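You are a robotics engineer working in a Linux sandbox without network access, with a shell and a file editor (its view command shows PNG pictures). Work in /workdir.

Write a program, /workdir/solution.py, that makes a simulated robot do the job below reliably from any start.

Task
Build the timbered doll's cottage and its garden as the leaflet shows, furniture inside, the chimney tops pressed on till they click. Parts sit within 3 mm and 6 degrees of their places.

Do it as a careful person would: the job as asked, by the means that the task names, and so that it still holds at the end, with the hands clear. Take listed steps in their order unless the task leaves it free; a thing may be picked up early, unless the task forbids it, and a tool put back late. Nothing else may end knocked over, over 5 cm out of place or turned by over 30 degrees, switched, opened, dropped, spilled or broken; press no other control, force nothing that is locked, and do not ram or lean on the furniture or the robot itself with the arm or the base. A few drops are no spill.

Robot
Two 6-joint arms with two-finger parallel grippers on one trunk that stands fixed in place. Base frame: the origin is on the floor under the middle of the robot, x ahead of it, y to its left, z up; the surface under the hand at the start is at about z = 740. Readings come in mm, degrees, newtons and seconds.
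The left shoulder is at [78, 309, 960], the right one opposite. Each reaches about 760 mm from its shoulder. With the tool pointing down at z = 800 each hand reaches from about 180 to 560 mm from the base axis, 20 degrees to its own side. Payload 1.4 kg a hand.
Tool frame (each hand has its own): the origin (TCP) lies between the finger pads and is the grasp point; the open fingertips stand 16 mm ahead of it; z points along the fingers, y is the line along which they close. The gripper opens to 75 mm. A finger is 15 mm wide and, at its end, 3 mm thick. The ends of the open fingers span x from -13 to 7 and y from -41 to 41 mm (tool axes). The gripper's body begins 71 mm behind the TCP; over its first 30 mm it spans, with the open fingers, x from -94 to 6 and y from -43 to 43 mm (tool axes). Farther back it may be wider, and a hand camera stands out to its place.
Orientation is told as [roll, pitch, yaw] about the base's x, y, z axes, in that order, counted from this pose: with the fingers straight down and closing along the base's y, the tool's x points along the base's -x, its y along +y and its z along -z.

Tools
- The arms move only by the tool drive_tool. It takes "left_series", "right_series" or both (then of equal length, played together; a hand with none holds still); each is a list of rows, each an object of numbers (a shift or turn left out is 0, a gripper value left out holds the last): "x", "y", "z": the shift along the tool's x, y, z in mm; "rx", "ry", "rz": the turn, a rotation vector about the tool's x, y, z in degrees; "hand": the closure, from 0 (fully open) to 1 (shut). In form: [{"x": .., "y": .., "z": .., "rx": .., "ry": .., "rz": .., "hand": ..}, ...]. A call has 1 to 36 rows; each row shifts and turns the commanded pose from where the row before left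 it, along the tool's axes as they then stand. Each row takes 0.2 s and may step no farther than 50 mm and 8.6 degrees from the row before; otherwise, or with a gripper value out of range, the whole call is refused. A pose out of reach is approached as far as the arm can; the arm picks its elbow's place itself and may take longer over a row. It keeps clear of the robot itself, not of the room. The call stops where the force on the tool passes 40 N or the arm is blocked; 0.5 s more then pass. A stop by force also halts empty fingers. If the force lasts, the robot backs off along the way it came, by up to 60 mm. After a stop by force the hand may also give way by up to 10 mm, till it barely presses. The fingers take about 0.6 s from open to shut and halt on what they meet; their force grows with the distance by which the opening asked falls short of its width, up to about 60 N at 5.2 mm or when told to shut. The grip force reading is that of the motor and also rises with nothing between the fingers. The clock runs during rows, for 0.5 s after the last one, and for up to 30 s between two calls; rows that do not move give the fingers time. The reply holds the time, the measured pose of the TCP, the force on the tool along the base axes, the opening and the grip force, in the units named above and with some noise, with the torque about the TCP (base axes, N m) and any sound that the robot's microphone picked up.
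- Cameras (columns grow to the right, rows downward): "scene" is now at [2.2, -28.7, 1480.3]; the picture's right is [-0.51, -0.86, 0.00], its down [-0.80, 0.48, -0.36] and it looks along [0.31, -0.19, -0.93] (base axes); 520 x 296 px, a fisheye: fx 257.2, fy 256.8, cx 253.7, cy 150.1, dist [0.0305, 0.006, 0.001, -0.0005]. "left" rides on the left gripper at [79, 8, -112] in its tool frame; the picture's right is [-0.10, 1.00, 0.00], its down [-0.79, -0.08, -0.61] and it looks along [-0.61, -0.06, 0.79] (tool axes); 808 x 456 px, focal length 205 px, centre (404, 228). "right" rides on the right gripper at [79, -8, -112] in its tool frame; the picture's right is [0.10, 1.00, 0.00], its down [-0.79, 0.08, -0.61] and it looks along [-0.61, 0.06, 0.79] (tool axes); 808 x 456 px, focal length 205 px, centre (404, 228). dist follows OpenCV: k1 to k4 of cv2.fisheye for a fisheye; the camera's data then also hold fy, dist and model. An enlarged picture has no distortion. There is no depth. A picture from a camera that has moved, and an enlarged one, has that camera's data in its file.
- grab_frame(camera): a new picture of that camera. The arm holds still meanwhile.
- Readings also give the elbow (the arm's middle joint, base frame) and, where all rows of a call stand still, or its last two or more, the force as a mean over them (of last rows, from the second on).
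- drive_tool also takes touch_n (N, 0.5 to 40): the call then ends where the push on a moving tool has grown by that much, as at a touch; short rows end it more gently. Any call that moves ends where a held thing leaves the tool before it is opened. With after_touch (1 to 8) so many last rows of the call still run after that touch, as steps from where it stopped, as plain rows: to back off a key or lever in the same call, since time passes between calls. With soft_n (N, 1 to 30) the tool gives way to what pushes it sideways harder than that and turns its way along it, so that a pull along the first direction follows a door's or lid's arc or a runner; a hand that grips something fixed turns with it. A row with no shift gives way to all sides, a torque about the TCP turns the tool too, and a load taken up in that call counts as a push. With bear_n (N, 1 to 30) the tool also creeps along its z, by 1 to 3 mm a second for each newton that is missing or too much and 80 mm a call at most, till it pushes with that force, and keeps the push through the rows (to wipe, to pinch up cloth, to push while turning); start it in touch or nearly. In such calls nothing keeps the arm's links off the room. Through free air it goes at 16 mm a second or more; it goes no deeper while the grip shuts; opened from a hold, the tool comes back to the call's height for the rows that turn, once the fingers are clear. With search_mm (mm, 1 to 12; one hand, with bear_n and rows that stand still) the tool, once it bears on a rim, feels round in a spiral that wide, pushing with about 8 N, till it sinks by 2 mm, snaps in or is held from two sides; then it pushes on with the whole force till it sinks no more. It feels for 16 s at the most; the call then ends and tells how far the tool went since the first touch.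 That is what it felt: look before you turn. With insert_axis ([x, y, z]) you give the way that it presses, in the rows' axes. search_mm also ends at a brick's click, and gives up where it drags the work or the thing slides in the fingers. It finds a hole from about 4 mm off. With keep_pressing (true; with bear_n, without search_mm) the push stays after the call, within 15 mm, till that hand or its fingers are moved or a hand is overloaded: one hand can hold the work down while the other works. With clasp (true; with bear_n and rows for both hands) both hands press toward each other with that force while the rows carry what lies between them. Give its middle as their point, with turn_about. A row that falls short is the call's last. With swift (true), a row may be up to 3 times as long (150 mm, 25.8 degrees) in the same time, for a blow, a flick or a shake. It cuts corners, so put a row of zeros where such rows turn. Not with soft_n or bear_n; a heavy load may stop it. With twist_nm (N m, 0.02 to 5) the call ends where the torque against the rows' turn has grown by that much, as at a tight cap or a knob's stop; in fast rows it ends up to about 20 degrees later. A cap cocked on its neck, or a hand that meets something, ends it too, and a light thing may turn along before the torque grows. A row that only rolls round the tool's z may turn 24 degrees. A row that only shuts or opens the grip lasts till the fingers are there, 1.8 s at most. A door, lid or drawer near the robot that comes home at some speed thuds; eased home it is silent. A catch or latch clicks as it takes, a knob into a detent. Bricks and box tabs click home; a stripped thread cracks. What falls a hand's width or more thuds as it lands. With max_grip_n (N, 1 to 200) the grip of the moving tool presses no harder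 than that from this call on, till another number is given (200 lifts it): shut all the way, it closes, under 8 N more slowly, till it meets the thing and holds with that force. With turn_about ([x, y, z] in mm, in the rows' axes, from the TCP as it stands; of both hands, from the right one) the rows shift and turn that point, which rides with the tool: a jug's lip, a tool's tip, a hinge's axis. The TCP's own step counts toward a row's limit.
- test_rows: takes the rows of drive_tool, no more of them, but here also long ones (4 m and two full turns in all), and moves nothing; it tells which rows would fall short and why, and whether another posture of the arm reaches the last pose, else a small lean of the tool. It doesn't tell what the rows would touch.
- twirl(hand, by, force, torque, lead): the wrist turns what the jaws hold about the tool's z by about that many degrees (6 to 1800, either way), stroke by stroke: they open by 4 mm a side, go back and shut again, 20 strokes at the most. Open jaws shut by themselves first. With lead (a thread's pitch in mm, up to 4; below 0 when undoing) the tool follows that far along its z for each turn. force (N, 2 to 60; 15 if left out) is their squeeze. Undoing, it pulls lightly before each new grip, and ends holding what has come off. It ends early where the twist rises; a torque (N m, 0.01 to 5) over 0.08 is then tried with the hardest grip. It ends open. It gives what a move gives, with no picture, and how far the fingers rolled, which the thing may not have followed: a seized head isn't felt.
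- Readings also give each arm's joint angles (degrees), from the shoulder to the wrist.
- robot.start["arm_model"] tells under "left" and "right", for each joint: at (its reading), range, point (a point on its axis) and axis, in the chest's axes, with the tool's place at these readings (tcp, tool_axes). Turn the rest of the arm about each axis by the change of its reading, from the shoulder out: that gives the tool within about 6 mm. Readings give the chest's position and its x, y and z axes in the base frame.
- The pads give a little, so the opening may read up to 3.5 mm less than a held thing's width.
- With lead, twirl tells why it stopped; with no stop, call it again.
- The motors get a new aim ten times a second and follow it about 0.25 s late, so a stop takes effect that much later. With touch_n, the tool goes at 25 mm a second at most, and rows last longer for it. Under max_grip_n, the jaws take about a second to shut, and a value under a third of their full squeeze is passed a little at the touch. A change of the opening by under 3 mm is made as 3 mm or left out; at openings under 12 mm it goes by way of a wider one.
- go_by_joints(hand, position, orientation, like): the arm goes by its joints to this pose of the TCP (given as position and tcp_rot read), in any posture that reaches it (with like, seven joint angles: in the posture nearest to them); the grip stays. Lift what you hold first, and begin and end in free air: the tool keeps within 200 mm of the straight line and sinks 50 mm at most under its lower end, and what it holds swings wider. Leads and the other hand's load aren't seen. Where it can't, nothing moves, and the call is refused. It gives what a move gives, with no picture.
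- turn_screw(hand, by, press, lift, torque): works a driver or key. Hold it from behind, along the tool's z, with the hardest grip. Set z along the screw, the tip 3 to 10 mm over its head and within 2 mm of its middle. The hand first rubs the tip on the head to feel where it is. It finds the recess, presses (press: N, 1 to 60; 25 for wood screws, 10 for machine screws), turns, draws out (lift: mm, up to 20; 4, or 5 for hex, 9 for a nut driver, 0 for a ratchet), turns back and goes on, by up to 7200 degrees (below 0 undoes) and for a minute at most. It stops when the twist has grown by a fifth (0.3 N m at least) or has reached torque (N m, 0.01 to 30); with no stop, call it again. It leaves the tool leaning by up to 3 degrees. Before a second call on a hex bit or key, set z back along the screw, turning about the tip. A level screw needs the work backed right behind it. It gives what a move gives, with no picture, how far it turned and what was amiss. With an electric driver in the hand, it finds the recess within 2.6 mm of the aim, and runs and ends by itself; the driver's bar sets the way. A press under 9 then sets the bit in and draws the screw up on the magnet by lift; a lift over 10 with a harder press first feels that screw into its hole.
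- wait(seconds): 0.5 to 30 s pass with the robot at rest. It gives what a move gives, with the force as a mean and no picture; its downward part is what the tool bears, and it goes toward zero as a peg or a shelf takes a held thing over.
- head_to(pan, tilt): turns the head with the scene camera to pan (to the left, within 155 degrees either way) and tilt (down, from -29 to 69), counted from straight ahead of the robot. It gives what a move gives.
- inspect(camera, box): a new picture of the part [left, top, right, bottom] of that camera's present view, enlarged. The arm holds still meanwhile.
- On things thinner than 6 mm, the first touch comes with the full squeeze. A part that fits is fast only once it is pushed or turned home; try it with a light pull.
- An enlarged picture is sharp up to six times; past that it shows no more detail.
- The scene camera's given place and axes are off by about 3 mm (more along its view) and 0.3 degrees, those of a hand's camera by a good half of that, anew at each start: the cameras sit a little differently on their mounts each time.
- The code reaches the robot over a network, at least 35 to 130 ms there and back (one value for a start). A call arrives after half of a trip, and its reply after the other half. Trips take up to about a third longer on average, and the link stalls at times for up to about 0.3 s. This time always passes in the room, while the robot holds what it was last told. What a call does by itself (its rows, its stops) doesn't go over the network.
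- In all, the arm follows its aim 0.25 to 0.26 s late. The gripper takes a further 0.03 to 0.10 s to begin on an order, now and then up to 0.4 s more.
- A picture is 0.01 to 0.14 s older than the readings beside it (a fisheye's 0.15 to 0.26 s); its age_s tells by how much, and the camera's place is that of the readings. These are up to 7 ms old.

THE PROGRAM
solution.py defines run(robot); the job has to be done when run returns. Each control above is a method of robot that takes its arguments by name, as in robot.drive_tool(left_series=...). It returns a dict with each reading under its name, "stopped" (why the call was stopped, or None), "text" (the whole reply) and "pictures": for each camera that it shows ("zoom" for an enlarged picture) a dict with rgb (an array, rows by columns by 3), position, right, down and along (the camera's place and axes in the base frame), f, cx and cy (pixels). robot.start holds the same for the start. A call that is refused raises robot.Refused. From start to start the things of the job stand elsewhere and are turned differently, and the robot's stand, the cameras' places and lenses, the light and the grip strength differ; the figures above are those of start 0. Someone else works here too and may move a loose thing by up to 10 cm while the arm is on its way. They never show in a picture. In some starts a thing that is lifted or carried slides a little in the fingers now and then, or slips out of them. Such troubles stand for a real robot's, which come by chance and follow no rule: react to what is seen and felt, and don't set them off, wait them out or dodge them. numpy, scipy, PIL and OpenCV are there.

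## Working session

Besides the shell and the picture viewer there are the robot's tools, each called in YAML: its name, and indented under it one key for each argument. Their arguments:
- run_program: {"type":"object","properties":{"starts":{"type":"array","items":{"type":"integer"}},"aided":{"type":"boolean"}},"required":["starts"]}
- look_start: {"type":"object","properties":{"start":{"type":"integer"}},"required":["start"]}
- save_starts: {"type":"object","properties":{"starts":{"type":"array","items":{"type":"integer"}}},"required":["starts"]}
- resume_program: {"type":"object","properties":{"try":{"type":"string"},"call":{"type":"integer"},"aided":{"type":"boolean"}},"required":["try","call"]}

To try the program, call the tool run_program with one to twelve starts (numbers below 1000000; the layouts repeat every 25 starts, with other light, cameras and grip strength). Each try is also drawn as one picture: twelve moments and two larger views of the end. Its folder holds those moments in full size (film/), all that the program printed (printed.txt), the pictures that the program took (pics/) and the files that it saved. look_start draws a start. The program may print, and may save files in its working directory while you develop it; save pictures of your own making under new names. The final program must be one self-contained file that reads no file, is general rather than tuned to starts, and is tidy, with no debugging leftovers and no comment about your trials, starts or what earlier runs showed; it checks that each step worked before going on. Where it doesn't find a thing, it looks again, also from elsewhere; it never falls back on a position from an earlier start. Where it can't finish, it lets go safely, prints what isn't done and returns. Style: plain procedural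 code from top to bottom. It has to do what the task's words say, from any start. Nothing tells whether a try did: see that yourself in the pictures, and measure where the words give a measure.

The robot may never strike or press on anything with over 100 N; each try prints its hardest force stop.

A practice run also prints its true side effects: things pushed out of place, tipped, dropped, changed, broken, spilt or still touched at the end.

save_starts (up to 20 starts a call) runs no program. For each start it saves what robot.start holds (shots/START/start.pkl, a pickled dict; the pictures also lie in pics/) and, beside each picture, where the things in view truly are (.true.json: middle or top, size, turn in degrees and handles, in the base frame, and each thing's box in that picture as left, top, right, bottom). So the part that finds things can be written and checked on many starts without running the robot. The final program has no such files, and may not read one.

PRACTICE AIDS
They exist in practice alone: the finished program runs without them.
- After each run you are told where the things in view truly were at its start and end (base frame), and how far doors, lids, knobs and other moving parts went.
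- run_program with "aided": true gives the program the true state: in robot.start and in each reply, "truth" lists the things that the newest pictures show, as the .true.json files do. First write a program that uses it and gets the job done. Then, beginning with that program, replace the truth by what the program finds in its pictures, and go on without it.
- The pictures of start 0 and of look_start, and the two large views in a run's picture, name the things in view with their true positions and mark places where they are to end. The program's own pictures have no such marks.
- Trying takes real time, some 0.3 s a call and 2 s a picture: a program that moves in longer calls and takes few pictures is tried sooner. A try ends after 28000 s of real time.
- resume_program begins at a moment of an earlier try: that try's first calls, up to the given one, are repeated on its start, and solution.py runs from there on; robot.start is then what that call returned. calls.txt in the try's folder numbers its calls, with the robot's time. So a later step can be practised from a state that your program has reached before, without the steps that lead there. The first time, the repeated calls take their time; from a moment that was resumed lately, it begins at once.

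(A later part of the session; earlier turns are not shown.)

```bash
cd /workdir && cat src/h_find.py; cat dev/lib.py dev/debug.py dev/world.py dev/f7.py dev/x2.py
```

```text
# ---------------------------------------------------------------------------
# Finding parts: trying many poses against what the known things leave unexplained
# ---------------------------------------------------------------------------

ASPECTS = unit(np.c_[np.cos(2.39996 * np.arange(200)), np.sin(2.39996 * np.arange(200)),
                     np.tan(np.arcsin(np.linspace(-0.995, 0.995, 200)))])
TABLE_TOP = shape([block(TABLE_FRONT + 3, 500, -600, 600, -30, TABLE_Z, TABLE)], 999)
BACKDROP = shape([block(-3000, 3000, -3000, 3000, -60, -40, MASK), EASEL], 999)


def tone(colours):
    """Brightness and two measures of hue."""
    colours = np.maximum(colours, 0)
    light = colours.mean(-1)
    red, green, blue = np.moveaxis(colours, -1, 0) / (light + 12)
    return np.stack([np.log(light + 12), red - blue, 2 * green - red - blue], -1).astype(np.float32)


def mismatch(seen, expected):
    """How badly tones agree; shade is forgiven more than hue."""
    d = seen - expected
    return np.log1p((d[..., 0] / np.where(d[..., 0] < 0, 0.5, 0.25)) ** 2 + (d[..., 1] / 0.11) ** 2 + (d[..., 2] / 0.11) ** 2)


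def weigh(view, bodies, scale):
    """Adds to a view its tones, how badly bodies explain them, and the depth of those, at scale pixels a cell."""
    pixels = np.mgrid[:view["size"][1]:scale, :view["size"][0]:scale][::-1].transpose(1, 2, 0).astype(float)
    bodies = bodies + [(TABLE_TOP, np.eye(4)), (BACKDROP, np.eye(4))]
    depth, colour, normal = cast(bodies, view["T"][:3, 3], rays(view, pixels.reshape(-1, 2)))
    depth = np.where((colour[:, 0] > 0) & np.isfinite(depth), depth, 0).reshape(pixels.shape[:2]).astype(np.float32)
    seen, expected = tone(sample(view, pixels) / view["gain"]), tone(lit(colour, normal[:, 2:])).reshape(pixels.shape[:2] + (3,))
    miss = np.min([mismatch(seen, np.roll(expected, (a, b), (0, 1))) for a in (-1, 0, 1) for b in (-1, 0, 1)], 0)
    depth[cv2.erode(depth, np.ones((5, 5))) == 0] = 0
    depth[[0, -1]] = depth[:, [0, -1]] = 0
    return dict(view, scale=scale, evidence=np.dstack([seen, np.minimum(miss, 2.5), depth]),
                level=(normal[:, 2].reshape(depth.shape) > 0.5) & (depth > 0))


def aspects_of(kind):
    """For each of the directions: points of a kind that show from there, their colours and normals, and its area."""
    if "aspects" not in kind:
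        found, dice = [], np.random.default_rng(0)
        for direction in ASPECTS:
            across = unit(np.cross(direction, (0.01, 0.02, 1)))
            frame = np.array([across, np.cross(direction, across), direction])
            corners = kind["shape"]["points"] @ frame.T
            low, span = corners.min(0), np.ptp(corners, axis=0)
            spots = (low + span * np.c_[(np.mgrid[:20, :20].reshape(2, -1).T + dice.random((400, 2))) / 20, np.full(400, 0.5)]) @ frame
            origin = kind["middle"] + 3000 * direction
            depth, colour, normal = cast([(kind["shape"], np.eye(4))], origin, spots - origin)
            hits = np.flatnonzero(np.isfinite(depth))
            k = hits[np.linspace(0, len(hits) - 1, 110).astype(int)]
            found.append((origin + (spots - origin)[k] * depth[k, None], colour[k], normal[k],
                          span[0] * span[1] * len(hits) / 400))
        kind["aspects"] = [np.array(column, np.float32) for column in zip(*found)]
    return kind["aspects"]


def rests_of(kind, firmness=0.1):
    """The ways in which a kind of part lies on a flat top without tipping, as poses with its middle over the origin."""
    planes, rests, marks = ConvexHull(kind["shape"]["points"]).equations, [], []
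    heights = -(planes[:, :3] @ kind["middle"] + planes[:, 3])
    for normal, height in sorted(zip(planes[:, :3], heights), key=lambda face: face[1]):
        slant = planes[:, :3] @ normal
        margin = ((heights - height * slant) / np.sqrt(1.00001 - slant ** 2))[slant < 0.9999].min()
        rolls = not kind["turns"] and abs(normal[2]) < 0.5
        if margin > (0.1 if rolls else firmness) * height and all(mark @ normal < 0.98 for mark in marks):
            marks += [turn(Z, angle) @ normal for angle in kind["turns"] or range(0, 360, 10)]
            R = turn(np.cross(normal, -Z) + 1e-6 * X, angle_between(normal, -Z))
            rests.append(pose(height * Z - R @ kind["middle"], R))
    return np.array(rests)


def dropped(kind, poses, ground):
    """The poses moved up or down till they touch the ground."""
    points = spread_out(poses, kind["skin"][::1 + len(kind["skin"]) // 250])
    poses[:, 2, 3] += (ground.ravel()[cells_of(points)] - points[..., 2]).max(1)
    return poses


def support_for(kind, poses, views):
    """For each pose, how much better the views are explained with the part there, and over what area it shows."""
    points, colours, normals, areas = aspects_of(kind)
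    R, middles = poses[:, :3, :3].astype(np.float32), poses[:, :3, :3] @ kind["middle"] + poses[:, :3, 3]
    total, shown = np.zeros(len(poses)), np.zeros(len(poses))
    for view in views:
        aspect = (np.einsum("ijk,ij->ik", R, view["T"][:3, 3] - middles) @ ASPECTS.T).argmax(1)
        M = (inverse(view["T"]) @ poses).astype(np.float32)
        local = points[aspect] @ M[:, :3, :3].transpose(0, 2, 1) + M[:, None, :3, 3]
        rows, columns = view["evidence"].shape[:2]
        u, v = (np.clip((view["centre"][k] + view["f"] * local[..., k] / np.maximum(local[..., 2], 1)) / view["scale"] + 0.5,
                        0, last).astype(int) for k, last in enumerate((columns - 1, rows - 1)))
        seen = view["evidence"].reshape(-1, 5)[v * columns + u]
        expected = tone(lit(colours[aspect], normals[aspect] @ R[:, 2, :, None]))
        visible = (local[..., 2] < seen[..., 4] + 4) & (local[..., 2] > 20)
        total += ((seen[..., 3] - np.minimum(mismatch(seen[..., :3], expected), 2.5)) * visible).mean(1) * areas[aspect]
        shown += visible.mean(1) * areas[aspect]
    return total, shown


def exact_support(kind, T, view):
    """Like support_for, for one pose in one view and from all of its cells."""
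    corners = project(view, apply(T, kind["shape"]["points"]))[0] / view["scale"]
    (u0, v0), (u1, v1) = np.clip([corners.min(0), corners.max(0) + 1], 0, view["evidence"].shape[1::-1]).astype(int)
    pixels = np.mgrid[v0:v1, u0:u1][::-1].reshape(2, -1).T * float(view["scale"])
    depth, colour, normal = cast([(kind["shape"], T)], view["T"][:3, 3], rays(view, pixels))
    seen = view["evidence"][v0:v1, u0:u1].reshape(-1, 5)
    slant = np.linalg.norm(rays(view, pixels), axis=1)
    area = np.where(depth < seen[:, 4] + 4, depth * view["scale"] / view["f"], 0) ** 2 / slant
    return (seen[:, 3] - np.minimum(mismatch(seen[:, :3], tone(lit(colour, normal[:, 2:]))), 2.5)) @ area, area.sum()


def jostled(kind, poses, twists):
    """Poses shifted, and turned about the part's middle."""
    middles = poses[:, :3, :3] @ kind["middle"] + poses[:, :3, 3]
    moved = poses.copy()
    moved[:, :3, :3] = Rotation.from_rotvec(twists[:, 3:]).as_matrix() @ poses[:, :3, :3]
    moved[:, :3, 3] = middles + twists[:, :3] - moved[:, :3, :3] @ kind["middle"]
    return moved


def climb(poses, rate, vary):
    """Improves poses by trial, giving up the worse ones as it goes. Returns the best few and their rating."""
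    ratings = rate(poses)
    for count, step in ((150, 1), (100, 1), (70, 0.8), (50, 0.6), (36, 0.5), (26, 0.4), (20, 0.3), (16, 0.2), (12, 0.15), (12, 0.1)):
        best = np.argsort(-ratings)[:count]
        poses, ratings, tries = poses[best], ratings[best], 600 // count
        varied = vary(np.repeat(poses, tries, 0), step)
        rated = rate(varied).reshape(-1, tries)
        better = np.flatnonzero(rated.max(1) > ratings)
        poses[better], ratings[better] = varied[better * tries + rated.argmax(1)[better]], rated.max(1)[better]
    best = np.argsort(-ratings)
    return poses[best], ratings[best]


def search_table(kind, view, cells, ground, dice):
    """Likely poses of a lying or standing part in some cells of a weighed view, and how much each explains."""
    points, colours, _, _ = aspects_of(kind)
    rests, count = np.r_[rests_of(kind), np.eye(4)[None]], 8000
    evidence = view["evidence"].reshape(-1, 5)
    cell = dice.choice(np.flatnonzero(cells), count)
    rest, spot = dice.integers(len(rests), size=count), dice.integers(points.shape[1], size=count)
    aspect = (rests[:, 2, :3] @ ASPECTS.T).argmax(1)[rest]
    best = np.argsort(mismatch(evidence[cell, :3], tone(lit(colours[aspect, spot], 1))) - evidence[cell, 3] + dice.random(count))[:2000]
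    poses = jostled(kind, rests[rest[best]], np.outer(dice.uniform(0, 2 * np.pi, len(best)), np.eye(6)[5]))
    anchors = np.einsum("ijk,ik->ij", poses[:, :3, :3], points[aspect, spot][best]) + poses[:, :3, 3]
    sight = rays(view, np.c_[np.divmod(cell[best], view["evidence"].shape[1])][:, ::-1] * view["scale"])
    origin = view["T"][:3, 3]
    poses[:, :3, 3] += origin + sight * (anchors[:, 2:] - origin[2]) / np.minimum(sight[:, 2:], -0.01) - anchors

    def rate(trials):
        total, _ = support_for(kind, trials, [view])
        tilt = 1 - (trials[:, 2, :3] @ level.T).max(1)
        return total - np.abs(total) * np.minimum(0.5 * tilt, 0.2)

    def vary(trials, step):
        twists = dice.normal(0, step, (len(trials), 6)) * np.r_[[1.5 + kind["size"] / 12] * 3, 0.15, 0.15, 0.3]
        twists[:, 3:5] *= dice.random((len(trials), 1)) < 0.35
        return dropped(kind, jostled(kind, trials, twists), ground)

    level = np.concatenate([variants(kind, rest)[:, 2, :3] for rest in rests])
    return climb(dropped(kind, poses, ground), rate, vary)


def oddities(view):
    """The unexplained patches of a weighed view, largest first: their areas, cells and points in space."""
    depth = view["evidence"][..., 4]
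    odd = np.uint8((view["evidence"][..., 3] > 1.1) & view["level"])
    count, labels = cv2.connectedComponents(cv2.morphologyEx(odd, cv2.MORPH_OPEN, np.ones((3, 3))))
    patches = []
    for label in range(1, count):
        cells = labels == label
        area = ((depth[cells] * view["scale"] / view["f"]) ** 2).sum()
        if area > 70:
            points = view["T"][:3, 3] + rays(view, np.argwhere(cells)[:, ::-1] * view["scale"]) * depth[cells][:, None]
            patches.append({"area": area, "cells": cells, "points": points})
    return sorted(patches, key=lambda patch: -patch["area"])


def fit_part(kind, views, bodies, T, cov, reaches=(8, 5, 3, 2), search=0):
    return fit(views, bodies + [(kind["shape"], T)], [len(bodies)], T, cov, reaches=reaches, search=search)


def fit_lying(kind, views, bodies, T, ground):
    """Fits a part that rests on the ground; if it is nearly flat, it is taken to be flat."""
    T, _, found = fit_part(kind, views, bodies, T, spread((3, 3, 1.5), (4, 4, 6)), (14, 8, 5, 3))
    ups = np.concatenate([variants(kind, rest)[:, 2, :3] for rest in [*rests_of(kind), np.eye(4)]])
    up = ups[(ups @ T[2, :3]).argmax()]
    if not kind["turns"]:
        up = np.r_[unit(T[2, :2]) * np.hypot(*up[:2]), up[2]]
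    slant = angle_between(T[:3, :3] @ up, Z)
    flat = dropped(kind, turned(T, turn(np.cross(T[:3, :3] @ up, Z), slant), apply(T, kind["middle"]))[None], ground)[0]
    if slant < 6 and gap(flat, T)[0] < 5:
        flat, _, flat_found = fit_part(kind, views, bodies, flat, spread((3, 3, 0.15), (0.3, 0.3, 4)))
        if flat_found > found - 0.05:
            return flat, flat_found
    return T, found


def look_alikes(kind, T):
    """T, and T turned end for end where that changes a kind but little."""
    if len(kind["turns"]) == 2:
        return [T]
    return [T, turned(T, turn(T[:3, 2] if kind["turns"] else T[:3, 0], 180), apply(T, kind["centre"]))]


def identify(job, view, patch, names, bodies, ground):
    """Which of the kinds named explains a patch of a weighed view best, and how it lies; None if none does well."""
    view = dict(view, evidence=view["evidence"].copy())
    elsewhere = cv2.dilate(np.uint8(patch["cells"]), np.ones((15, 15))) == 0
    view["evidence"][elsewhere & view["level"], 3] *= 0.4
    trials = []
    for name in names:
        kind, areas = KINDS[name], aspects_of(KINDS[name])[3]
        if np.median(areas) / 6 < patch["area"] < areas.max() * 4:
            poses, ratings = search_table(kind, view, patch["cells"], ground, job["dice"])
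            trials += [(ratings[k], name, T) for k, T in enumerate(poses)
                       if all(gap(T, same)[1] > 15 for better in poses[:k] for alike in look_alikes(kind, better)
                              for same in variants(kind, alike))]
    trials.sort(key=lambda trial: -trial[0])
    results = []
    for rating, name, guess in trials[:3]:
        kind = KINDS[name]
        for T in look_alikes(kind, guess) if rating > 0.8 * trials[0][0] else ():
            T, found = fit_lying(kind, [view], bodies, T, ground)
            total, shown = exact_support(kind, T, view)
            whole = area_from(kind, T, view)
            DEBUG("      ", name, "%.0f %.0f q %.2f shown %.2f found %.2f" % (rating, total, total / (shown + 1), shown / whole, found), T[:3, 3], T[2, :3])
            if found > 0.4 and total > 0.5 * shown and shown > 0.5 * whole:
                results.append((total * (0.5 + found) * (1 + 0.15 * (T[2, 2] > 0.85)), name, T))
    return max(results, key=lambda result: result[0])[1:] if results else None


def missing_parts(job):
    return [part for part in job["parts"] if part["T"] is None and not part["hand"]]


def take_stock(job, hand, region):
    """Brings what is known of the loose parts in a region up to date, from where a hand's camera stands."""
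    overview, passed = look(job, hand, region), []
    if overview["found"] < 0.45:
        return
    scale = int(np.clip(overview["f"] / np.linalg.norm(overview["T"][:3, 3] - region.mean(0)) * 1.6, 2, 4))
    lying = [part for part in job["parts"] if part["T"] is not None and not part["hand"] and not part["done"]]
    view = weigh(overview, scenery(job, lying), scale)
    for part in lying:
        if within(region, part["T"][:3, 3]) and is_gone(job, part, view):
            DEBUG("   gone", part["kind"], part["T"][:3, 3])
            DEBUG_view(overview, scenery(job, [part]), part, "gone")
            part["T"] = None
    for name, x, y, _, _ in HOLDERS:
        part, T = next((part for part in missing_parts(job) if part["kind"] == name), None), flat_pose(x, y)
        if part and within(region, T[:3, 3]) and all(gap(T, there)[0] > 10 for _, there in part_bodies(job)):
            part["T"] = T if edges_found(KINDS[name], overview, scenery(job), T) > 0.55 else None
    view = None
    while missing_parts(job):
        view = view or weigh(overview, scenery(job), scale)
        patches = [patch for patch in oddities(view) if within(region, patch["points"].mean(0))
                   and all(np.linalg.norm(patch["points"].mean(0) - spot) > 8 for spot in passed)]
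        if not patches:
            return
        points = patches[0]["points"]
< truncated lines 265-269 >
...n(0) - [margin, margin, 0], points.max(0) + [margin, margin, 0]))
        close["T"] = overview["T"]
        exposure = np.median(sample(close, project(close, points)[0]) / (sample(overview, project(overview, points)[0]) + 1e-3))
        close = weigh(dict(close, gain=overview["gain"] * exposure), bodies, 4)
        patch = min(oddities(close), key=lambda patch: np.linalg.norm(patch["points"] - passed[-1], axis=1).min(), default=None)
        found = patch and identify(job, close, patch, {part["kind"] for part in missing_parts(job)}, bodies, ground_of(job))
        if found:
            part = min((part for part in missing_parts(job) if part["kind"] == found[0]),
                       key=lambda part: np.linalg.norm(part["seen at"] - found[1][:3, 3]))
            part.update({"T": found[1], "seen at": found[1][:3, 3],
                         "end seen": abs(unit(close["T"][:3, 3] - found[1][:3, 3]) @ found[1][:3, 2]) > 0.35})
            DEBUG("   found", part["kind"], part["T"][:3, 3], part["T"][2, :3], "%.0f" % yaw_of(part["T"]))
            DEBUG_view(close, bodies, part, "found")
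            view = None


def within(corners, point):
    return (point[:2] > corners.min(0)[:2]).all() and (point[:2] < corners.max(0)[:2]).all()


def area_from(kind, T, view):
    return aspects_of(kind)[3][(ASPECTS @ apply(inverse(T), view["T"][:3, 3])).argmax()]


def edges_found(kind, view, bodies, T):
    return fit_part(kind, [view], bodies, T, spread(1, 1), (3, 2))[2]


def is_there(kind, T, views, bodies, found):
    """Whether a fit is to be believed: most of its edges were found, or a fair share of them and its colours."""
    return found > 0.6 or found > 0.3 and sum(exact_support(kind, T, weigh(view, bodies, 6))[0] for view in views) > 0


def is_gone(job, part, view):
    """Whether a view that was weighed without a part is better explained so, and lacks the part's edges."""
    kind, T = KINDS[part["kind"]], part["T"]
    total, shown = exact_support(kind, T, view)
    pixels = shown * (view["f"] / project(view, T[:3, 3])[1]) ** 2
    return (shown > 0.6 * area_from(kind, T, view) and pixels > 200 and total < -0.3 * shown
            and edges_found(kind, view, scenery(job, [part]), T) < 0.3)


def look_at_end(job, part):
    """Finds a lying pot anew from where one of its ends shows, as only its top is black."""
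    kind, T = KINDS[part["kind"]], part["T"]
    hand = nearer_hand(job, T[1, 3])
    park(job, other_hand(hand))
    part["end seen"] = True
    if go_to_view(job, hand, corners_of(kind, T, 0), lambda sides: 12 * (np.abs(sides @ T[:3, 2]) - 0.75) ** 2):
        part["T"] = None
        take_stock(job, hand, corners_of(kind, T, 60))


def nearer_hand(job, y):
    return "left" if y + job["kit"][1, 3] > -20 else "right"


def survey(job, wanted, near):
    """Looks over the table, beginning near a place, till the wanted parts are found; tells whether they were."""
    for direction in ((0, 0, 1), (-0.5, 0.5, 1), (-0.5, -0.5, 1), (0.3, 0, 1)):
        for y in sorted((390, 200, 0, -200, -390), key=lambda y: abs(y - near[1])):
            if all(part["T"] is not None for part in wanted):
                return True
            hand = nearer_hand(job, y)
            park(job, other_hand(hand))
            if go_to_view(job, hand, box_corners((-200, y - 80, 0), (-20, y + 80, 1)), from_direction(direction), UNSEEN):
                take_stock(job, hand, box_corners((-300, y - 130, 0), (80, y + 130, 1)))
    return all(part["T"] is not None for part in wanted)
import glob,pickle,sys,time,os
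for _k in('OMP','OPENBLAS','MKL'): os.environ[_k+'_NUM_THREADS']='1'
for _f in sorted(glob.glob('/workdir/src/[a-y]_*.py')): exec(compile(open(_f).read(),_f,'exec'))
cv2.setNumThreads(1);np.set_printoptions(precision=2,suppress=True,linewidth=160)
def render(view,bodies,step=1):
    w,h=view['size'];g=np.mgrid[0:h:step,0:w:step];px=np.c_[g[1].ravel(),g[0].ravel()].astype(float)
    out=np.concatenate([(lambda r:lit(r[1],r[2][:,2:]))(cast(bodies,view['T'][:3,3],rays(view,px[i:i+20000]))) for i in range(0,len(px),20000)])
    return out.reshape(g.shape[1:]+(3,))
def bgr(im,gamma=1): return np.ascontiguousarray((255*(np.clip(im,0,255)/255.)**gamma).astype(np.uint8)[...,::-1])
def overlay(view,bodies,wanted=None,scale=2,gamma=.75,crop=None):
    im=cv2.resize(bgr(view['image'],gamma),None,fx=scale,fy=scale,interpolation=cv2.INTER_CUBIC)
    e=visible_edges(view,bodies,range(len(bodies)) if wanted is None else wanted,pitch=2,most=4000)
    if len(e['at']):
        px=project(view,edge_points(e,bodies))[0]
        off,q=edge_matches(view,e,px,3);r,w=pick_matches(off,q,np.zeros(len(px)),1.)
        for p,ww in zip(px,w):
            cv2.circle(im,tuple(int(v) for v in ((p+.5)*scale-.5)*16),12,(255,255,0) if ww>.1 else (255,0,255),-1,cv2.LINE_AA,4)
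    if crop is not None:
        c=(project(view,np.array(crop[0],float))[0]*scale).astype(int);r=crop[1]
        im=cv2.getRectSubPix(im,(2*r,2*r),(float(c[0]),float(c[1])))
    return im
from mont import mont
def ortho(views,z,x0,x1,y0,y1,s=2.,grid=50):
    xs=np.arange(x1,x0,-1/s);ys=np.arange(y1,y0,-1/s)
    G=np.stack(np.broadcast_arrays(xs[:,None],ys[None,:],z),-1);out=np.zeros(G.shape,np.float32);best=np.zeros(G.shape[:2])
    for v in views:
        px,d=project(v,G);m=np.minimum(px,v['size']-1-px).min(-1);im=cv2.remap(v['image'],px.astype(np.float32),None,cv2.INTER_LINEAR)
        k=(m>best)&(d>0);out[k]=im[k];best[k]=m[k]
    im=bgr(out,.8)
    if grid:
        for x in range(int(x0//grid+1)*grid,int(x1),grid): cv2.putText(im,str(x),(0,int((x1-x)*s)+4),0,.4,(255,0,0));cv2.line(im,(35,int((x1-x)*s)),(45,int((x1-x)*s)),(255,0,0))
        for y in range(int(y0//grid+1)*grid,int(y1),grid): cv2.putText(im,str(y),(int((y1-y)*s)-10,10),0,.4,(255,0,0));cv2.line(im,(int((y1-y)*s),14),(int((y1-y)*s),24),(255,0,0))
        for x in range(int(x0//grid+1)*grid,int(x1),grid):
            for y in range(int(y0//grid+1)*grid,int(y1),grid): cv2.drawMarker(im,(int((y1-y)*s),int((x1-x)*s)),(255,0,0),0,5)
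    return im
def planeview(view,T,a,b,c,val,ra,rb,s=6.,grid=10,gamma=.6):
    """rectify on plane coord c=val of frame T; image right = axis a, image up = axis b"""
    u=np.arange(ra[0],ra[1],1/s);w=np.arange(rb[1],rb[0],-1/s);G=np.zeros((len(w),len(u),3));G[...,a]=u[None];G[...,b]=w[:,None];G[...,c]=val
    px=project(view,apply(T,G))[0];im=bgr(cv2.remap(view['image'],px.astype(np.float32),None,cv2.INTER_CUBIC),gamma)
    for x in range(int(ra[0]//grid+1)*grid,int(ra[1]),grid):
        cv2.putText(im,str(x),(int((x-ra[0])*s)-8,10),0,.35,(255,0,0))
        for y in range(int(rb[0]//grid+1)*grid,int(rb[1]),grid):
            cv2.drawMarker(im,(int((x-ra[0])*s),int((rb[1]-y)*s)),(0,0,255),0,4);cv2.putText(im,str(y),(0,int((rb[1]-y)*s)+4),0,.35,(255,0,0))
    return im
exec(compile(open('/workdir/dev/debug.py').read(),'/workdir/dev/debug.py','exec'))
# executed inside lib's namespace
STATE={'calls':0,'job':None,'log':None,'t0':time.time(),'pics':True}
class Counting:
    def __init__(s,r): s.r=r;s.start=r.start;s.Refused=r.Refused
    def __getattr__(s,n):
        f=getattr(s.r,n)
        def g(*a,**k):
            STATE['calls']+=1;return f(*a,**k)
        return g
def DEBUG(*a):
    if STATE['log'] is None: print(*a);return
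    print('%4d'%STATE['calls'],*a,file=STATE['log'],flush=True)
def DEBUG_call(job,hand,n):
    r=job['reply'];a=job['arms'][hand]
    extra=[l for l in r['text'].split('\n') if not l.startswith(('stops so far','clock','left_','right_','chest','head','left joints','right joints'))]
    if extra or r['stopped']: DEBUG('   REPLY',hand,r['stopped'],extra)
    if STATE['log']: print(STATE['calls'],r['clock'],hand,n,tool_of(a)[:3,3],'q',a['q'],'dq',solve_joints(a,a['aim'])[0]-a['q'],'lag',twist_between(chain(a,a['q'])[0],a['aim'])[:3],'F',a['force'],'w',a['width'],file=STATE['moves'],flush=True)
def _shapes():
    d={'K'+k:v['shape'] for k,v in KINDS.items()}
    for nm,L in (('F',[f for f,_ in FIXED]),('FM',FINGER_MASKS),('FS',FINGER_SHAPES),('L',LINK_MASKS),('P',[PALM_MASK])):
        d.update({nm+str(i):f for i,f in enumerate(L)})
    return d
_make_view=make_view
def make_view(picture,T): return dict(_make_view(picture,T),call=STATE['calls'])
def DEBUG_view(views,bodies,part,tag):
    if not STATE['pics'] or STATE['log'] is None: return
    views=views if isinstance(views,list) else [views];names={id(f):n for n,f in _shapes().items()}
    os.makedirs('dbg',exist_ok=True)
    pickle.dump({'views':[{k:v for k,v in w.items() if k not in('image','evidence','level')} for w in views],'bodies':[(names[id(f)],T) for f,T in bodies],'kind':part['kind'],'T':part['T'],'tag':tag,'first':STATE.get('first',0)},
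       open('dbg/%04d_%s_%s.pkl'%(STATE['calls'],part['kind'].replace(' ',''),tag),'wb'))
def picture_files(run):
    calls=[int(l.split()[0]) for l in open(run+'/calls.txt') if 'inspect' in l or 'grab_frame' in l]
    fs=sorted((f for f in glob.glob(run+'/pics/*.png') if not os.path.basename(f).startswith('000')),key=lambda f:int(os.path.basename(f).split('_')[0]))
    return dict(zip(calls[::-1],fs[::-1]))
def load_case(path):
    c=pickle.load(open(path,'rb'));S=_shapes();run=os.path.dirname(os.path.dirname(os.path.abspath(path)))
    c['bodies']=[(S[n],T) for n,T in c['bodies']]
    for v in c['views']:
        v['image']=cv2.GaussianBlur(cv2.imread(picture_files(run)[v['call']])[...,::-1].astype(np.float32),(0,0),.7)
    return c
def case_picture(c,T=None,scale=1,full=False):
    B=c['bodies']+[(KINDS[c['kind']]['shape'],c['T'] if T is None else T)]
    return [overlay(v,B,None if full else [len(B)-1],scale=scale) for v in c['views']]
def DEBUG_save(job,tag):
    if STATE['log'] is None: return
    DEBUG('SAVED',tag,'clock %.0f real %.0f cpu %.0f'%(job['reply']['clock'],time.time()-STATE['t0'],time.process_time()))
    pickle.dump({k:v for k,v in job.items() if k not in('robot','ground','overview')},open('job%d.pkl'%STATE['calls'],'wb'))
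    if STATE.get('stop')==tag: raise SystemExit
def DEBUG_leg(job,part,L):
    tl=lambda T:np.degrees(np.arccos(-T[2,2]))
    if L is None: DEBUG(part['kind'],'NO LEG');return
    n=L.get('then',L)
    DEBUG(part['kind'],L['to'],('%s w%.1f tilt %.0f lean %.0f total %.1f at %s then %s'%(L['hand'],L['width'],tl(L['tool']),L['lean'],L['total'],part['T'][:3,3].round(),n['to']) if L['to']=='take' else ''),
      ('tilt %.0f lean %.0f cost %.1f sunk %s'%(tl(n['tool']),n['lean'],n['cost'],n.get('sunk')) if n['to']!='hand' else ''))
    if L['to']!='take': DEBUG_save(job,'held')
def dev_run(robot,resume=None,stop=None,body=None):
    STATE.update(log=open('log.txt','w'),moves=open('moves.txt','w'),stop=stop,t0=time.time());robot=Counting(robot)
    try:
        if resume and robot.start['clock']>1:
            cands=[]
            for run,call in resume:
                f=glob.glob('/workdir/runs/%s*/job%d.pkl'%(run,call))[0];job=pickle.load(open(f,'rb'));cands.append((abs(job['reply']['clock']-robot.start['clock']),f,call,job))
            _,f,call,job=min(cands,key=lambda c:c[0])
            for part in job['parts']: part.setdefault('tried',[])
            STATE['calls']=call;job['robot']=robot;DEBUG('resumed',f)
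        else:
            job=new_job(robot);get_bearings(job)
        (body or build)(job)
    except SystemExit: pass
    DEBUG('END cpu %.0f real %.0f'%(time.process_time(),time.time()-STATE['t0']))

def DEBUG_look(hand,view,T,sure):
    d=twist_between(view['T'],T)
    if STATE['log']: print(STATE['calls'],'LOOK',hand,'f %.0f found %.2f'%(view['f'],view['found']),d[:3],np.degrees(d[3:]),'sd',np.sqrt(np.diag(sure))[:3],file=STATE['moves'],flush=True)
from lib import *
import json
OFF=pickle.load(open('/workdir/dev/OFF.pkl','rb'))
NAMES={'stair flight':'stair','brick fireplace':'fireplace','loft floor':'loft','attic cot':'cot','slate roof':'roof','chimney stack':'chimney'}
def truth(s):
    th={}
    for f in glob.glob(f'/workdir/shots/{s}/pics/*.true.json'):
        for t in json.load(open(f))['things']: th[t['name']]=t
    return th
def fake_job(s):
    st=pickle.load(open(f'/workdir/shots/{s}/start.pkl','rb'));K=OFF[s]
    job={'arms':{h:make_arm(st,h) for h in HANDS},'dice':np.random.default_rng(0),'parts':[]}
    for a in job['arms'].values(): a['kit']=pose(-K)
    hold=list(HOLDERS);th=truth(s)
    for k,goal,depth in STEPS:
        p={'kind':k,'goal':goal,'depth':depth,'T':None,'hand':None,'done':False,'tried':[]}
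        for h in hold:
            if h[0]==k: p['T']=flat_pose(h[1],h[2]);hold.remove(h);break
        for n,kk in NAMES.items():
            if kk==k and n in th:
                t=th[n];c=np.array(t['centre'])-K;p['T']=flat_pose(c[0],c[1],0 if t['foot_top_z'][0]>745 or t['tilt'] else -9,t['yaw']+(90 if k!='fireplace' else 90))
        job['parts'].append(p)
    return job
from world import *
def tilt(T): return np.degrees(np.arccos(-T[2,2]))
for s in map(int,sys.argv[1:]):
    job=fake_job(s);print('start',s,OFF[s]);dice=np.random.default_rng(s)
    for p in job['parts']:
        if p['T'] is None:
            K=KINDS[p['kind']];g=ground_of(job);rest=rests_of(K)[0] if p['kind'] in('pot','tree') else np.eye(4)
            while True:
                T=flat_pose(dice.uniform(-270,50),dice.uniform(-440,440),0,dice.uniform(0,360))@rest
                pts=apply(T,K['skin']);h=cv2.dilate(g,np.ones((25,25))).ravel()[cells_of(pts)]
                if h.max()<1: p['T']=dropped(K,T[None],g)[0];break
    for p in job['parts']:
        t=time.time();L=next_leg(job,p);t=time.time()-t
        if L is None: print('  %-10s NONE'%p['kind'],p['T'][:3,3],'%.1fs'%t)
        else:
            n=L['then'];print('  %-10s %5s w%4.1f tilt %2.0f lean %3.0f -> %-5s'%(p['kind'],L['hand'],L['width'],tilt(L['tool']),L['lean'],n['to']),('tilt %2.0f lean %3.0f'%(tilt(n['tool']),n['lean']) if n['to']!='hand' else ' '*16),'total %.1f (%.1f %.1f) %.1fs'%(L['total'],L['cost'],L['expected'],t),p['T'][:2,3].round())
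        p['T']=p['goal']
from lib import *
def body(job):
    hand='left';arm=job['arms'][hand]
    for q0 in ([16,60,45,72,120,-66],[16,64,37,72,120,-66],[16,67,30,72,120,-66]):
        q0=np.array(q0,float)
        travel(job,hand,q0-[0,3,0,0,0,0]);T=true_chain(arm,q0,np.zeros(6))[0]
        DEBUG('pose',q0,T[:3,3])
        for k in range(5):
            arm['bias']=np.zeros(6)
            e=approach(job,hand,backed(T,(20 if k<3 else 12)),T,0.)
            DEBUG(' err',e[:3],np.degrees(e[3:]),'dq',solve_joints(arm,arm['aim'])[0]-arm['q'],arm['force'])
        for k in range(2):
            drive(job,hand,[],still=5)
            e=twist_between(tool_of(arm),T)
            DEBUG(' still',e[:3],np.degrees(e[3:]),'dq',solve_joints(arm,arm['aim'])[0]-arm['q'],arm['force'])
        for k in range(4):
            glide(job,hand,[shifted(T,np.array([(-3,0,3,0)[k],0,0]))],still=2)
            e=twist_between(tool_of(arm),T)
            DEBUG(' step',(-3,0,3,0)[k],e[:3],np.degrees(e[3:]),'dq',solve_joints(arm,arm['aim'])[0]-arm['q'],arm['force'])
```

```bash
cd /workdir && cat src/c_see.py | sed -n 95,233p; cat dev/refit.py; cat dev/x1.py | head -30
```

```text
        share *= min(1, 2 * most / (np.minimum(share, 1).sum() + 1))
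        chosen = form["lot"][keep] < share
        keep, run = keep[chosen], unit(run[chosen])
        found.append((np.full(len(keep), index), keep, form["at"][keep], pixel[keep], depth[keep],
                      np.c_[-run[:, 1], run[:, 0]]))
    body, number, at, pixel, depth, normal = (np.concatenate(column) for column in zip(*found))
    n = len(body)
    met, colour, facing = cast(bodies, origin, rays(view, np.r_[pixel, pixel - normal, pixel + normal]))
    _, before, after = lit(colour, facing[:, 2:]).reshape(3, n, 3)
    masked = (before[:, 0] < 0) | (after[:, 0] < 0)
    keep = (met[:n] > depth - 0.15) & (np.linalg.norm(after - before, axis=1) > 14) & ~masked
    return {"body": body[keep], "number": number[keep], "at": at[keep], "normal": normal[keep],
            "before": before[keep], "after": after[keep]}


def edge_points(edges, bodies):
    points = np.zeros_like(edges["at"])
    for index in np.unique(edges["body"]):
        mine = edges["body"] == index
        points[mine] = apply(bodies[index][1], edges["at"][mine])
    return points


def edge_response(view, edges, pixel, reach):
    """How steep the picture is at whole pixels along each edge's normal, and how much it looks like that edge."""
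    steps = np.arange(-reach - 2, reach + 3)
    profile = sample(view, pixel[:, None] + steps[None, :, None] * edges["normal"][:, None]) / view["gain"]
    slope = np.linalg.norm(profile[:, 3:-1] - profile[:, 1:-3], axis=2)
    logs = np.log(profile + 20)
    before, after = logs[:, :-4] - np.log(edges["before"] + 20)[:, None], logs[:, 4:] - np.log(edges["after"] + 20)[:, None]
    miss = colour_miss(before, 0.6, 0.25) + colour_miss(after, 0.6, 0.25) + colour_miss(after - before, 0.45, 0.18)
    strength = (slope / (0.15 * np.linalg.norm(edges["after"] - edges["before"], axis=1)[:, None] + 6)) ** 2
    return slope, strength / (1 + strength) * 1.6 / (1 + miss)


def colour_miss(ratio, shade_scale, hue_scale):
    """The squared size of a logarithmic colour ratio, with shade forgiven more than hue."""
    shade = ratio.mean(-1, keepdims=True)
    return (shade[..., 0] / shade_scale) ** 2 + ((ratio - shade) ** 2).sum(-1) / hue_scale ** 2


def edge_matches(view, edges, pixel, reach):
    """For each edge point the three best places along its normal, and their quality."""
    slope, quality = edge_response(view, edges, pixel, reach + 1)
    left, middle, right = slope[:, :-2], slope[:, 1:-1], slope[:, 2:]
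    quality = np.where((middle >= left) & (middle > right), quality[:, 1:-1], 0)
    offset = np.arange(-reach, reach + 1) + 0.5 * (left - right) / np.minimum(left - 2 * middle + right, -1e-6)
    light = edges["after"].sum(1), edges["before"].sum(1)
    offset += BLOOM * ((light[0] - light[1]) / (light[0] + light[1]))[:, None]
    best = np.argsort(-quality, axis=1)[:, :3]
    return np.take_along_axis(offset, best, 1), np.take_along_axis(quality, best, 1)


def edge_gradient(view, points, normal):
    """How far an edge point moves along its normal in the picture, per millimetre in space."""
    local = apply(inverse(view["T"]), points)
    g = np.c_[normal, -(normal * local[:, :2]).sum(1) / local[:, 2]] * (view["f"] / local[:, 2:])
    return g @ view["T"][:3, :3].T


def pick_matches(offset, quality, moved, sigma):
    """The residual and weight of the match that best suits the present fit."""
    residual = offset - moved[:, None]
    weight = np.where(quality > 0.12, quality, 0) / (1 + (residual / sigma) ** 2) ** 2
    best = weight.argmax(1)[:, None]
    return np.take_along_axis(residual, best, 1)[:, 0], np.take_along_axis(weight, best, 1)[:, 0]


def spread(mm, degrees):
    """The covariance of a pose from its standard deviations."""
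    return np.diag(np.r_[np.broadcast_to(mm, 3), np.radians(np.broadcast_to(degrees, 3))] ** 2.0)


def best_shift(view, edges, pixel, reach):
    """The shift of all edge points in the picture that most of them agree with."""
    quality = edge_response(view, edges, pixel, reach)[1]
    grid = np.mgrid[-reach:reach + 1, -reach:reach + 1].reshape(2, -1).T
    grid = grid[np.linalg.norm(grid, axis=1) <= reach]
    heading = np.round(np.arctan2(edges["normal"][:, 1], edges["normal"][:, 0]) * 12 / np.pi).astype(int) % 24
    votes = np.zeros(len(grid))
    for h in np.unique(heading):
        mine = heading == h
        at = grid @ unit(edges["normal"][mine].mean(0))
        votes += np.interp(at, np.arange(-reach, reach + 1), quality[mine].sum(0)) / mine.sum() ** 0.25
    return grid[votes.argmax()]


def view_slack(view, point):
    """How far what one view tells of a pose may be off, however sharp it is: most of all along its line of sight."""
    sight = point - view["T"][:3, 3]
    slack = spread(0.15, 0.2)
    slack[:3, :3] += np.outer(sight, sight) * 0.005 ** 2
    return slack


def fit(views, bodies, wanted, T, cov, camera=False, reaches=(5, 3, 2), search=0, most=900):
    """Refines the pose T, of the wanted bodies or of the camera, so that their edges meet those seen.

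    Returns the pose, its covariance and the share of the edges that were found.
    """
    prior, information = T, np.linalg.inv(cov)
    bodies, views = list(bodies), list(views)
    for stage, reach in enumerate(([search] if search else []) + list(reaches)):
        if camera:
            views = [dict(view, T=T) for view in views]
        else:
            for index in wanted:
                bodies[index] = (bodies[index][0], T)
        groups = []
        for view in views:
            edges = visible_edges(view, bodies, wanted, 3.0, most)
            if len(edges["at"]) < 6:
                continue
            points = edge_points(edges, bodies)
            pixel = project(view, points)[0]
            g = edge_gradient(view, points, edges["normal"])
            J = np.c_[g, np.cross(points - T[:3, 3], g)] * (-1 if camera else 1)
            slack = view_slack(view, T[:3, 3]) * (len(views) > 1)
            if search and stage == 0:
                offset = edges["normal"] @ best_shift(view, edges, pixel, reach)
                groups.append((J, np.tile(offset[:, None], 3), np.full((len(J), 3), 0.2), slack))
            else:
                groups.append((J, *edge_matches(view, edges, pixel, reach), slack))
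        if not groups:
            return prior, cov, 0.0
        away, twists = twist_between(prior, T), np.zeros((len(groups), 6))
        for sigma in np.geomspace(reach * 0.9, max(0.7, reach * 0.3), 6):
            told, met = [], []
            for (J, offset, quality, slack), own in zip(groups, twists):
                residual, weight = pick_matches(offset, quality, J @ own, sigma)
                weighted = J.T * weight / (1.5 * max(1.0, sigma)) ** 2
                damping = np.linalg.inv(np.eye(6) + weighted @ J @ slack)
                told.append((damping @ weighted @ J, damping @ weighted @ (residual + J @ own), slack))
                met.append((weight > 0.08) & (np.abs(residual) < 1.2))
            normal_matrix = information + sum(A for A, _, _ in told)
            twist = np.linalg.solve(normal_matrix, sum(b for _, b, _ in told) - information @ away)
            twists = [twist + slack @ (b - A @ twist) for A, b, slack in told]
        T = nudged(T, twist)
    return T, np.linalg.inv(normal_matrix), float(np.concatenate(met).mean())
"""refit(files, build, P, free): build(P)->{shape name: solids}; names as in debug._shapes ('Kfence','F0'); K bodies named get free poses"""
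from lib import *
from lib import _shapes
from scipy.spatial import cKDTree
def refit(files,build,P,free,schedule=(6,4,3,2,2),psig=1.,cam=1.):
    S=_shapes();names={id(f):n for n,f in S.items()};cases=[load_case(f) for f in files]
    def forms(P): return {k:shape(v,1.) for k,v in build(P).items()}
    keys=list(build(P))
    for c in cases:
        c['names']=[names[id(f)] for f,_ in c['bodies']]+['K'+c['kind']];c['poses']=[T for _,T in c['bodies']]+[c['T']]
        c['free']=[i for i,nm in enumerate(c['names']) if nm[0]=='K' and nm in keys and np.linalg.norm(c['poses'][i][:3,3]-c['T'][:3,3])<120]
    for reach in schedule:
        F=forms(P);dF=[forms(dict(P,**{k:P[k]+.002})) for k in free]
        trees=[{k:cKDTree(np.c_[f['at'],np.abs(f['along'])]) for k,f in d.items()} for d in dF]
        n=len(free);data=[];slots=[]
        for c in cases:
            B=[(F.get(nm,S[nm]),T) for nm,T in zip(c['names'],c['poses'])];ip=n;nf=len(c['free'])
            for i in c['free']: slots.append((c,i,n));n+=6
            for v in c['views']:
                iv=n;n+=6;slots.append((v,None,iv))
                e=visible_edges(v,B,list(range(len(FIXED)))+c['free'],pitch=3,most=2500)
                pts=edge_points(e,B);px=project(v,pts)[0];off,q=edge_matches(v,e,px,reach);g=edge_gradient(v,pts,e['normal'])
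                J=np.zeros((len(pts),6+6*nf+len(free)));J[:,:3]=-g;J[:,3:6]=-np.cross(pts-v['T'][:3,3],g)
                for k,i in enumerate(c['free']):
                    m=e['body']==i;J[m,6+6*k:9+6*k]=g[m];J[m,9+6*k:12+6*k]=np.cross(pts[m]-B[i][1][:3,3],g[m])
                for j in range(len(free)):
                    for b,nm in enumerate(c['names']):
                        m=e['body']==b
                        if nm not in F or not m.any(): continue
                        dd,ii=trees[j][nm].query(np.c_[e['at'][m],np.abs(F[nm]['along'][e['number'][m]])])
                        d=apply(B[b][1],dF[j][nm]['at'][ii])-pts[m];d[dd>.02]=0;J[m,6+6*nf+j]=(d*g[m]).sum(1)/.002
                data.append((J,off,q,np.r_[iv+np.arange(6),ip+np.arange(6*nf),np.arange(len(free))],np.array(c['names'])[e['body']]))
        x=np.zeros(n)
        for sig in np.geomspace(reach*.8,max(.7,reach*.25),6):
            H=np.diag(np.r_[[psig**-2]*len(free),np.tile([cam**-2]*3+[.01**-2]*3,(n-len(free))//6)]);b=-H@x;rs={}
            for J,off,q,idx,m in data:
                r,w=pick_matches(off,q,J@x[idx],sig);H[np.ix_(idx,idx)]+=J.T@(J*w[:,None]);b[idx]+=J.T@(w*r);ok=(w>.08)&(abs(r)<1.2)
                for k in keys: rs.setdefault(k,[]).extend(ok[m==k])
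            x+=np.linalg.solve(H,b)
        for c,i,k in slots:
            if i is not None: c['poses'][i]=nudged(c['poses'][i],x[k:k+6])
            else: c['T']=nudged(c['T'],x[k:k+6])
        for j,k in enumerate(free): P[k]+=x[j]
    sd=np.sqrt(np.diag(np.linalg.inv(H)))
    print('found',{k:round(float(np.mean(v)),2) for k,v in rs.items() if v});print(', '.join(f'{k}={P[k]:.2f}'+(f'(+-{s:.2f})' if s>.1 else '') for k,s in zip(free,sd)))
    F=forms(P)
    for c in cases: c['B']=[(F.get(nm,S[nm]),T) for nm,T in zip(c['names'],c['poses'])]
    return cases
from lib import *
import lib
def body(job):
    robot=job['robot'];part=[p for p in job['parts'] if p['kind']=='loft'][0]
    leg=next_leg(job,part);hand=leg['hand'];arm=job['arms'][hand]
    arrive(job,hand,backed(leg['tool'],BACK_OFF),16)
    for dz in (10,5,0,-5):
        t=time.time();r=robot.test_rows(**{hand+'_series':rows_through(arm['aim'],[aim_for(arm,shifted(leg['tool'],dz*Z))])})
        DEBUG(dz,time.time()-t,{k:v for k,v in r.items() if k!='pictures'})
    glide(job,hand,line(tool_of(arm),leg['tool'],5))
    DEBUG(job['reply']['text'])
    DEBUG(chain(arm,arm['q'])[0],chain(arm,arm['q'])[1])
    r=robot.grab_frame(camera='scene')
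```

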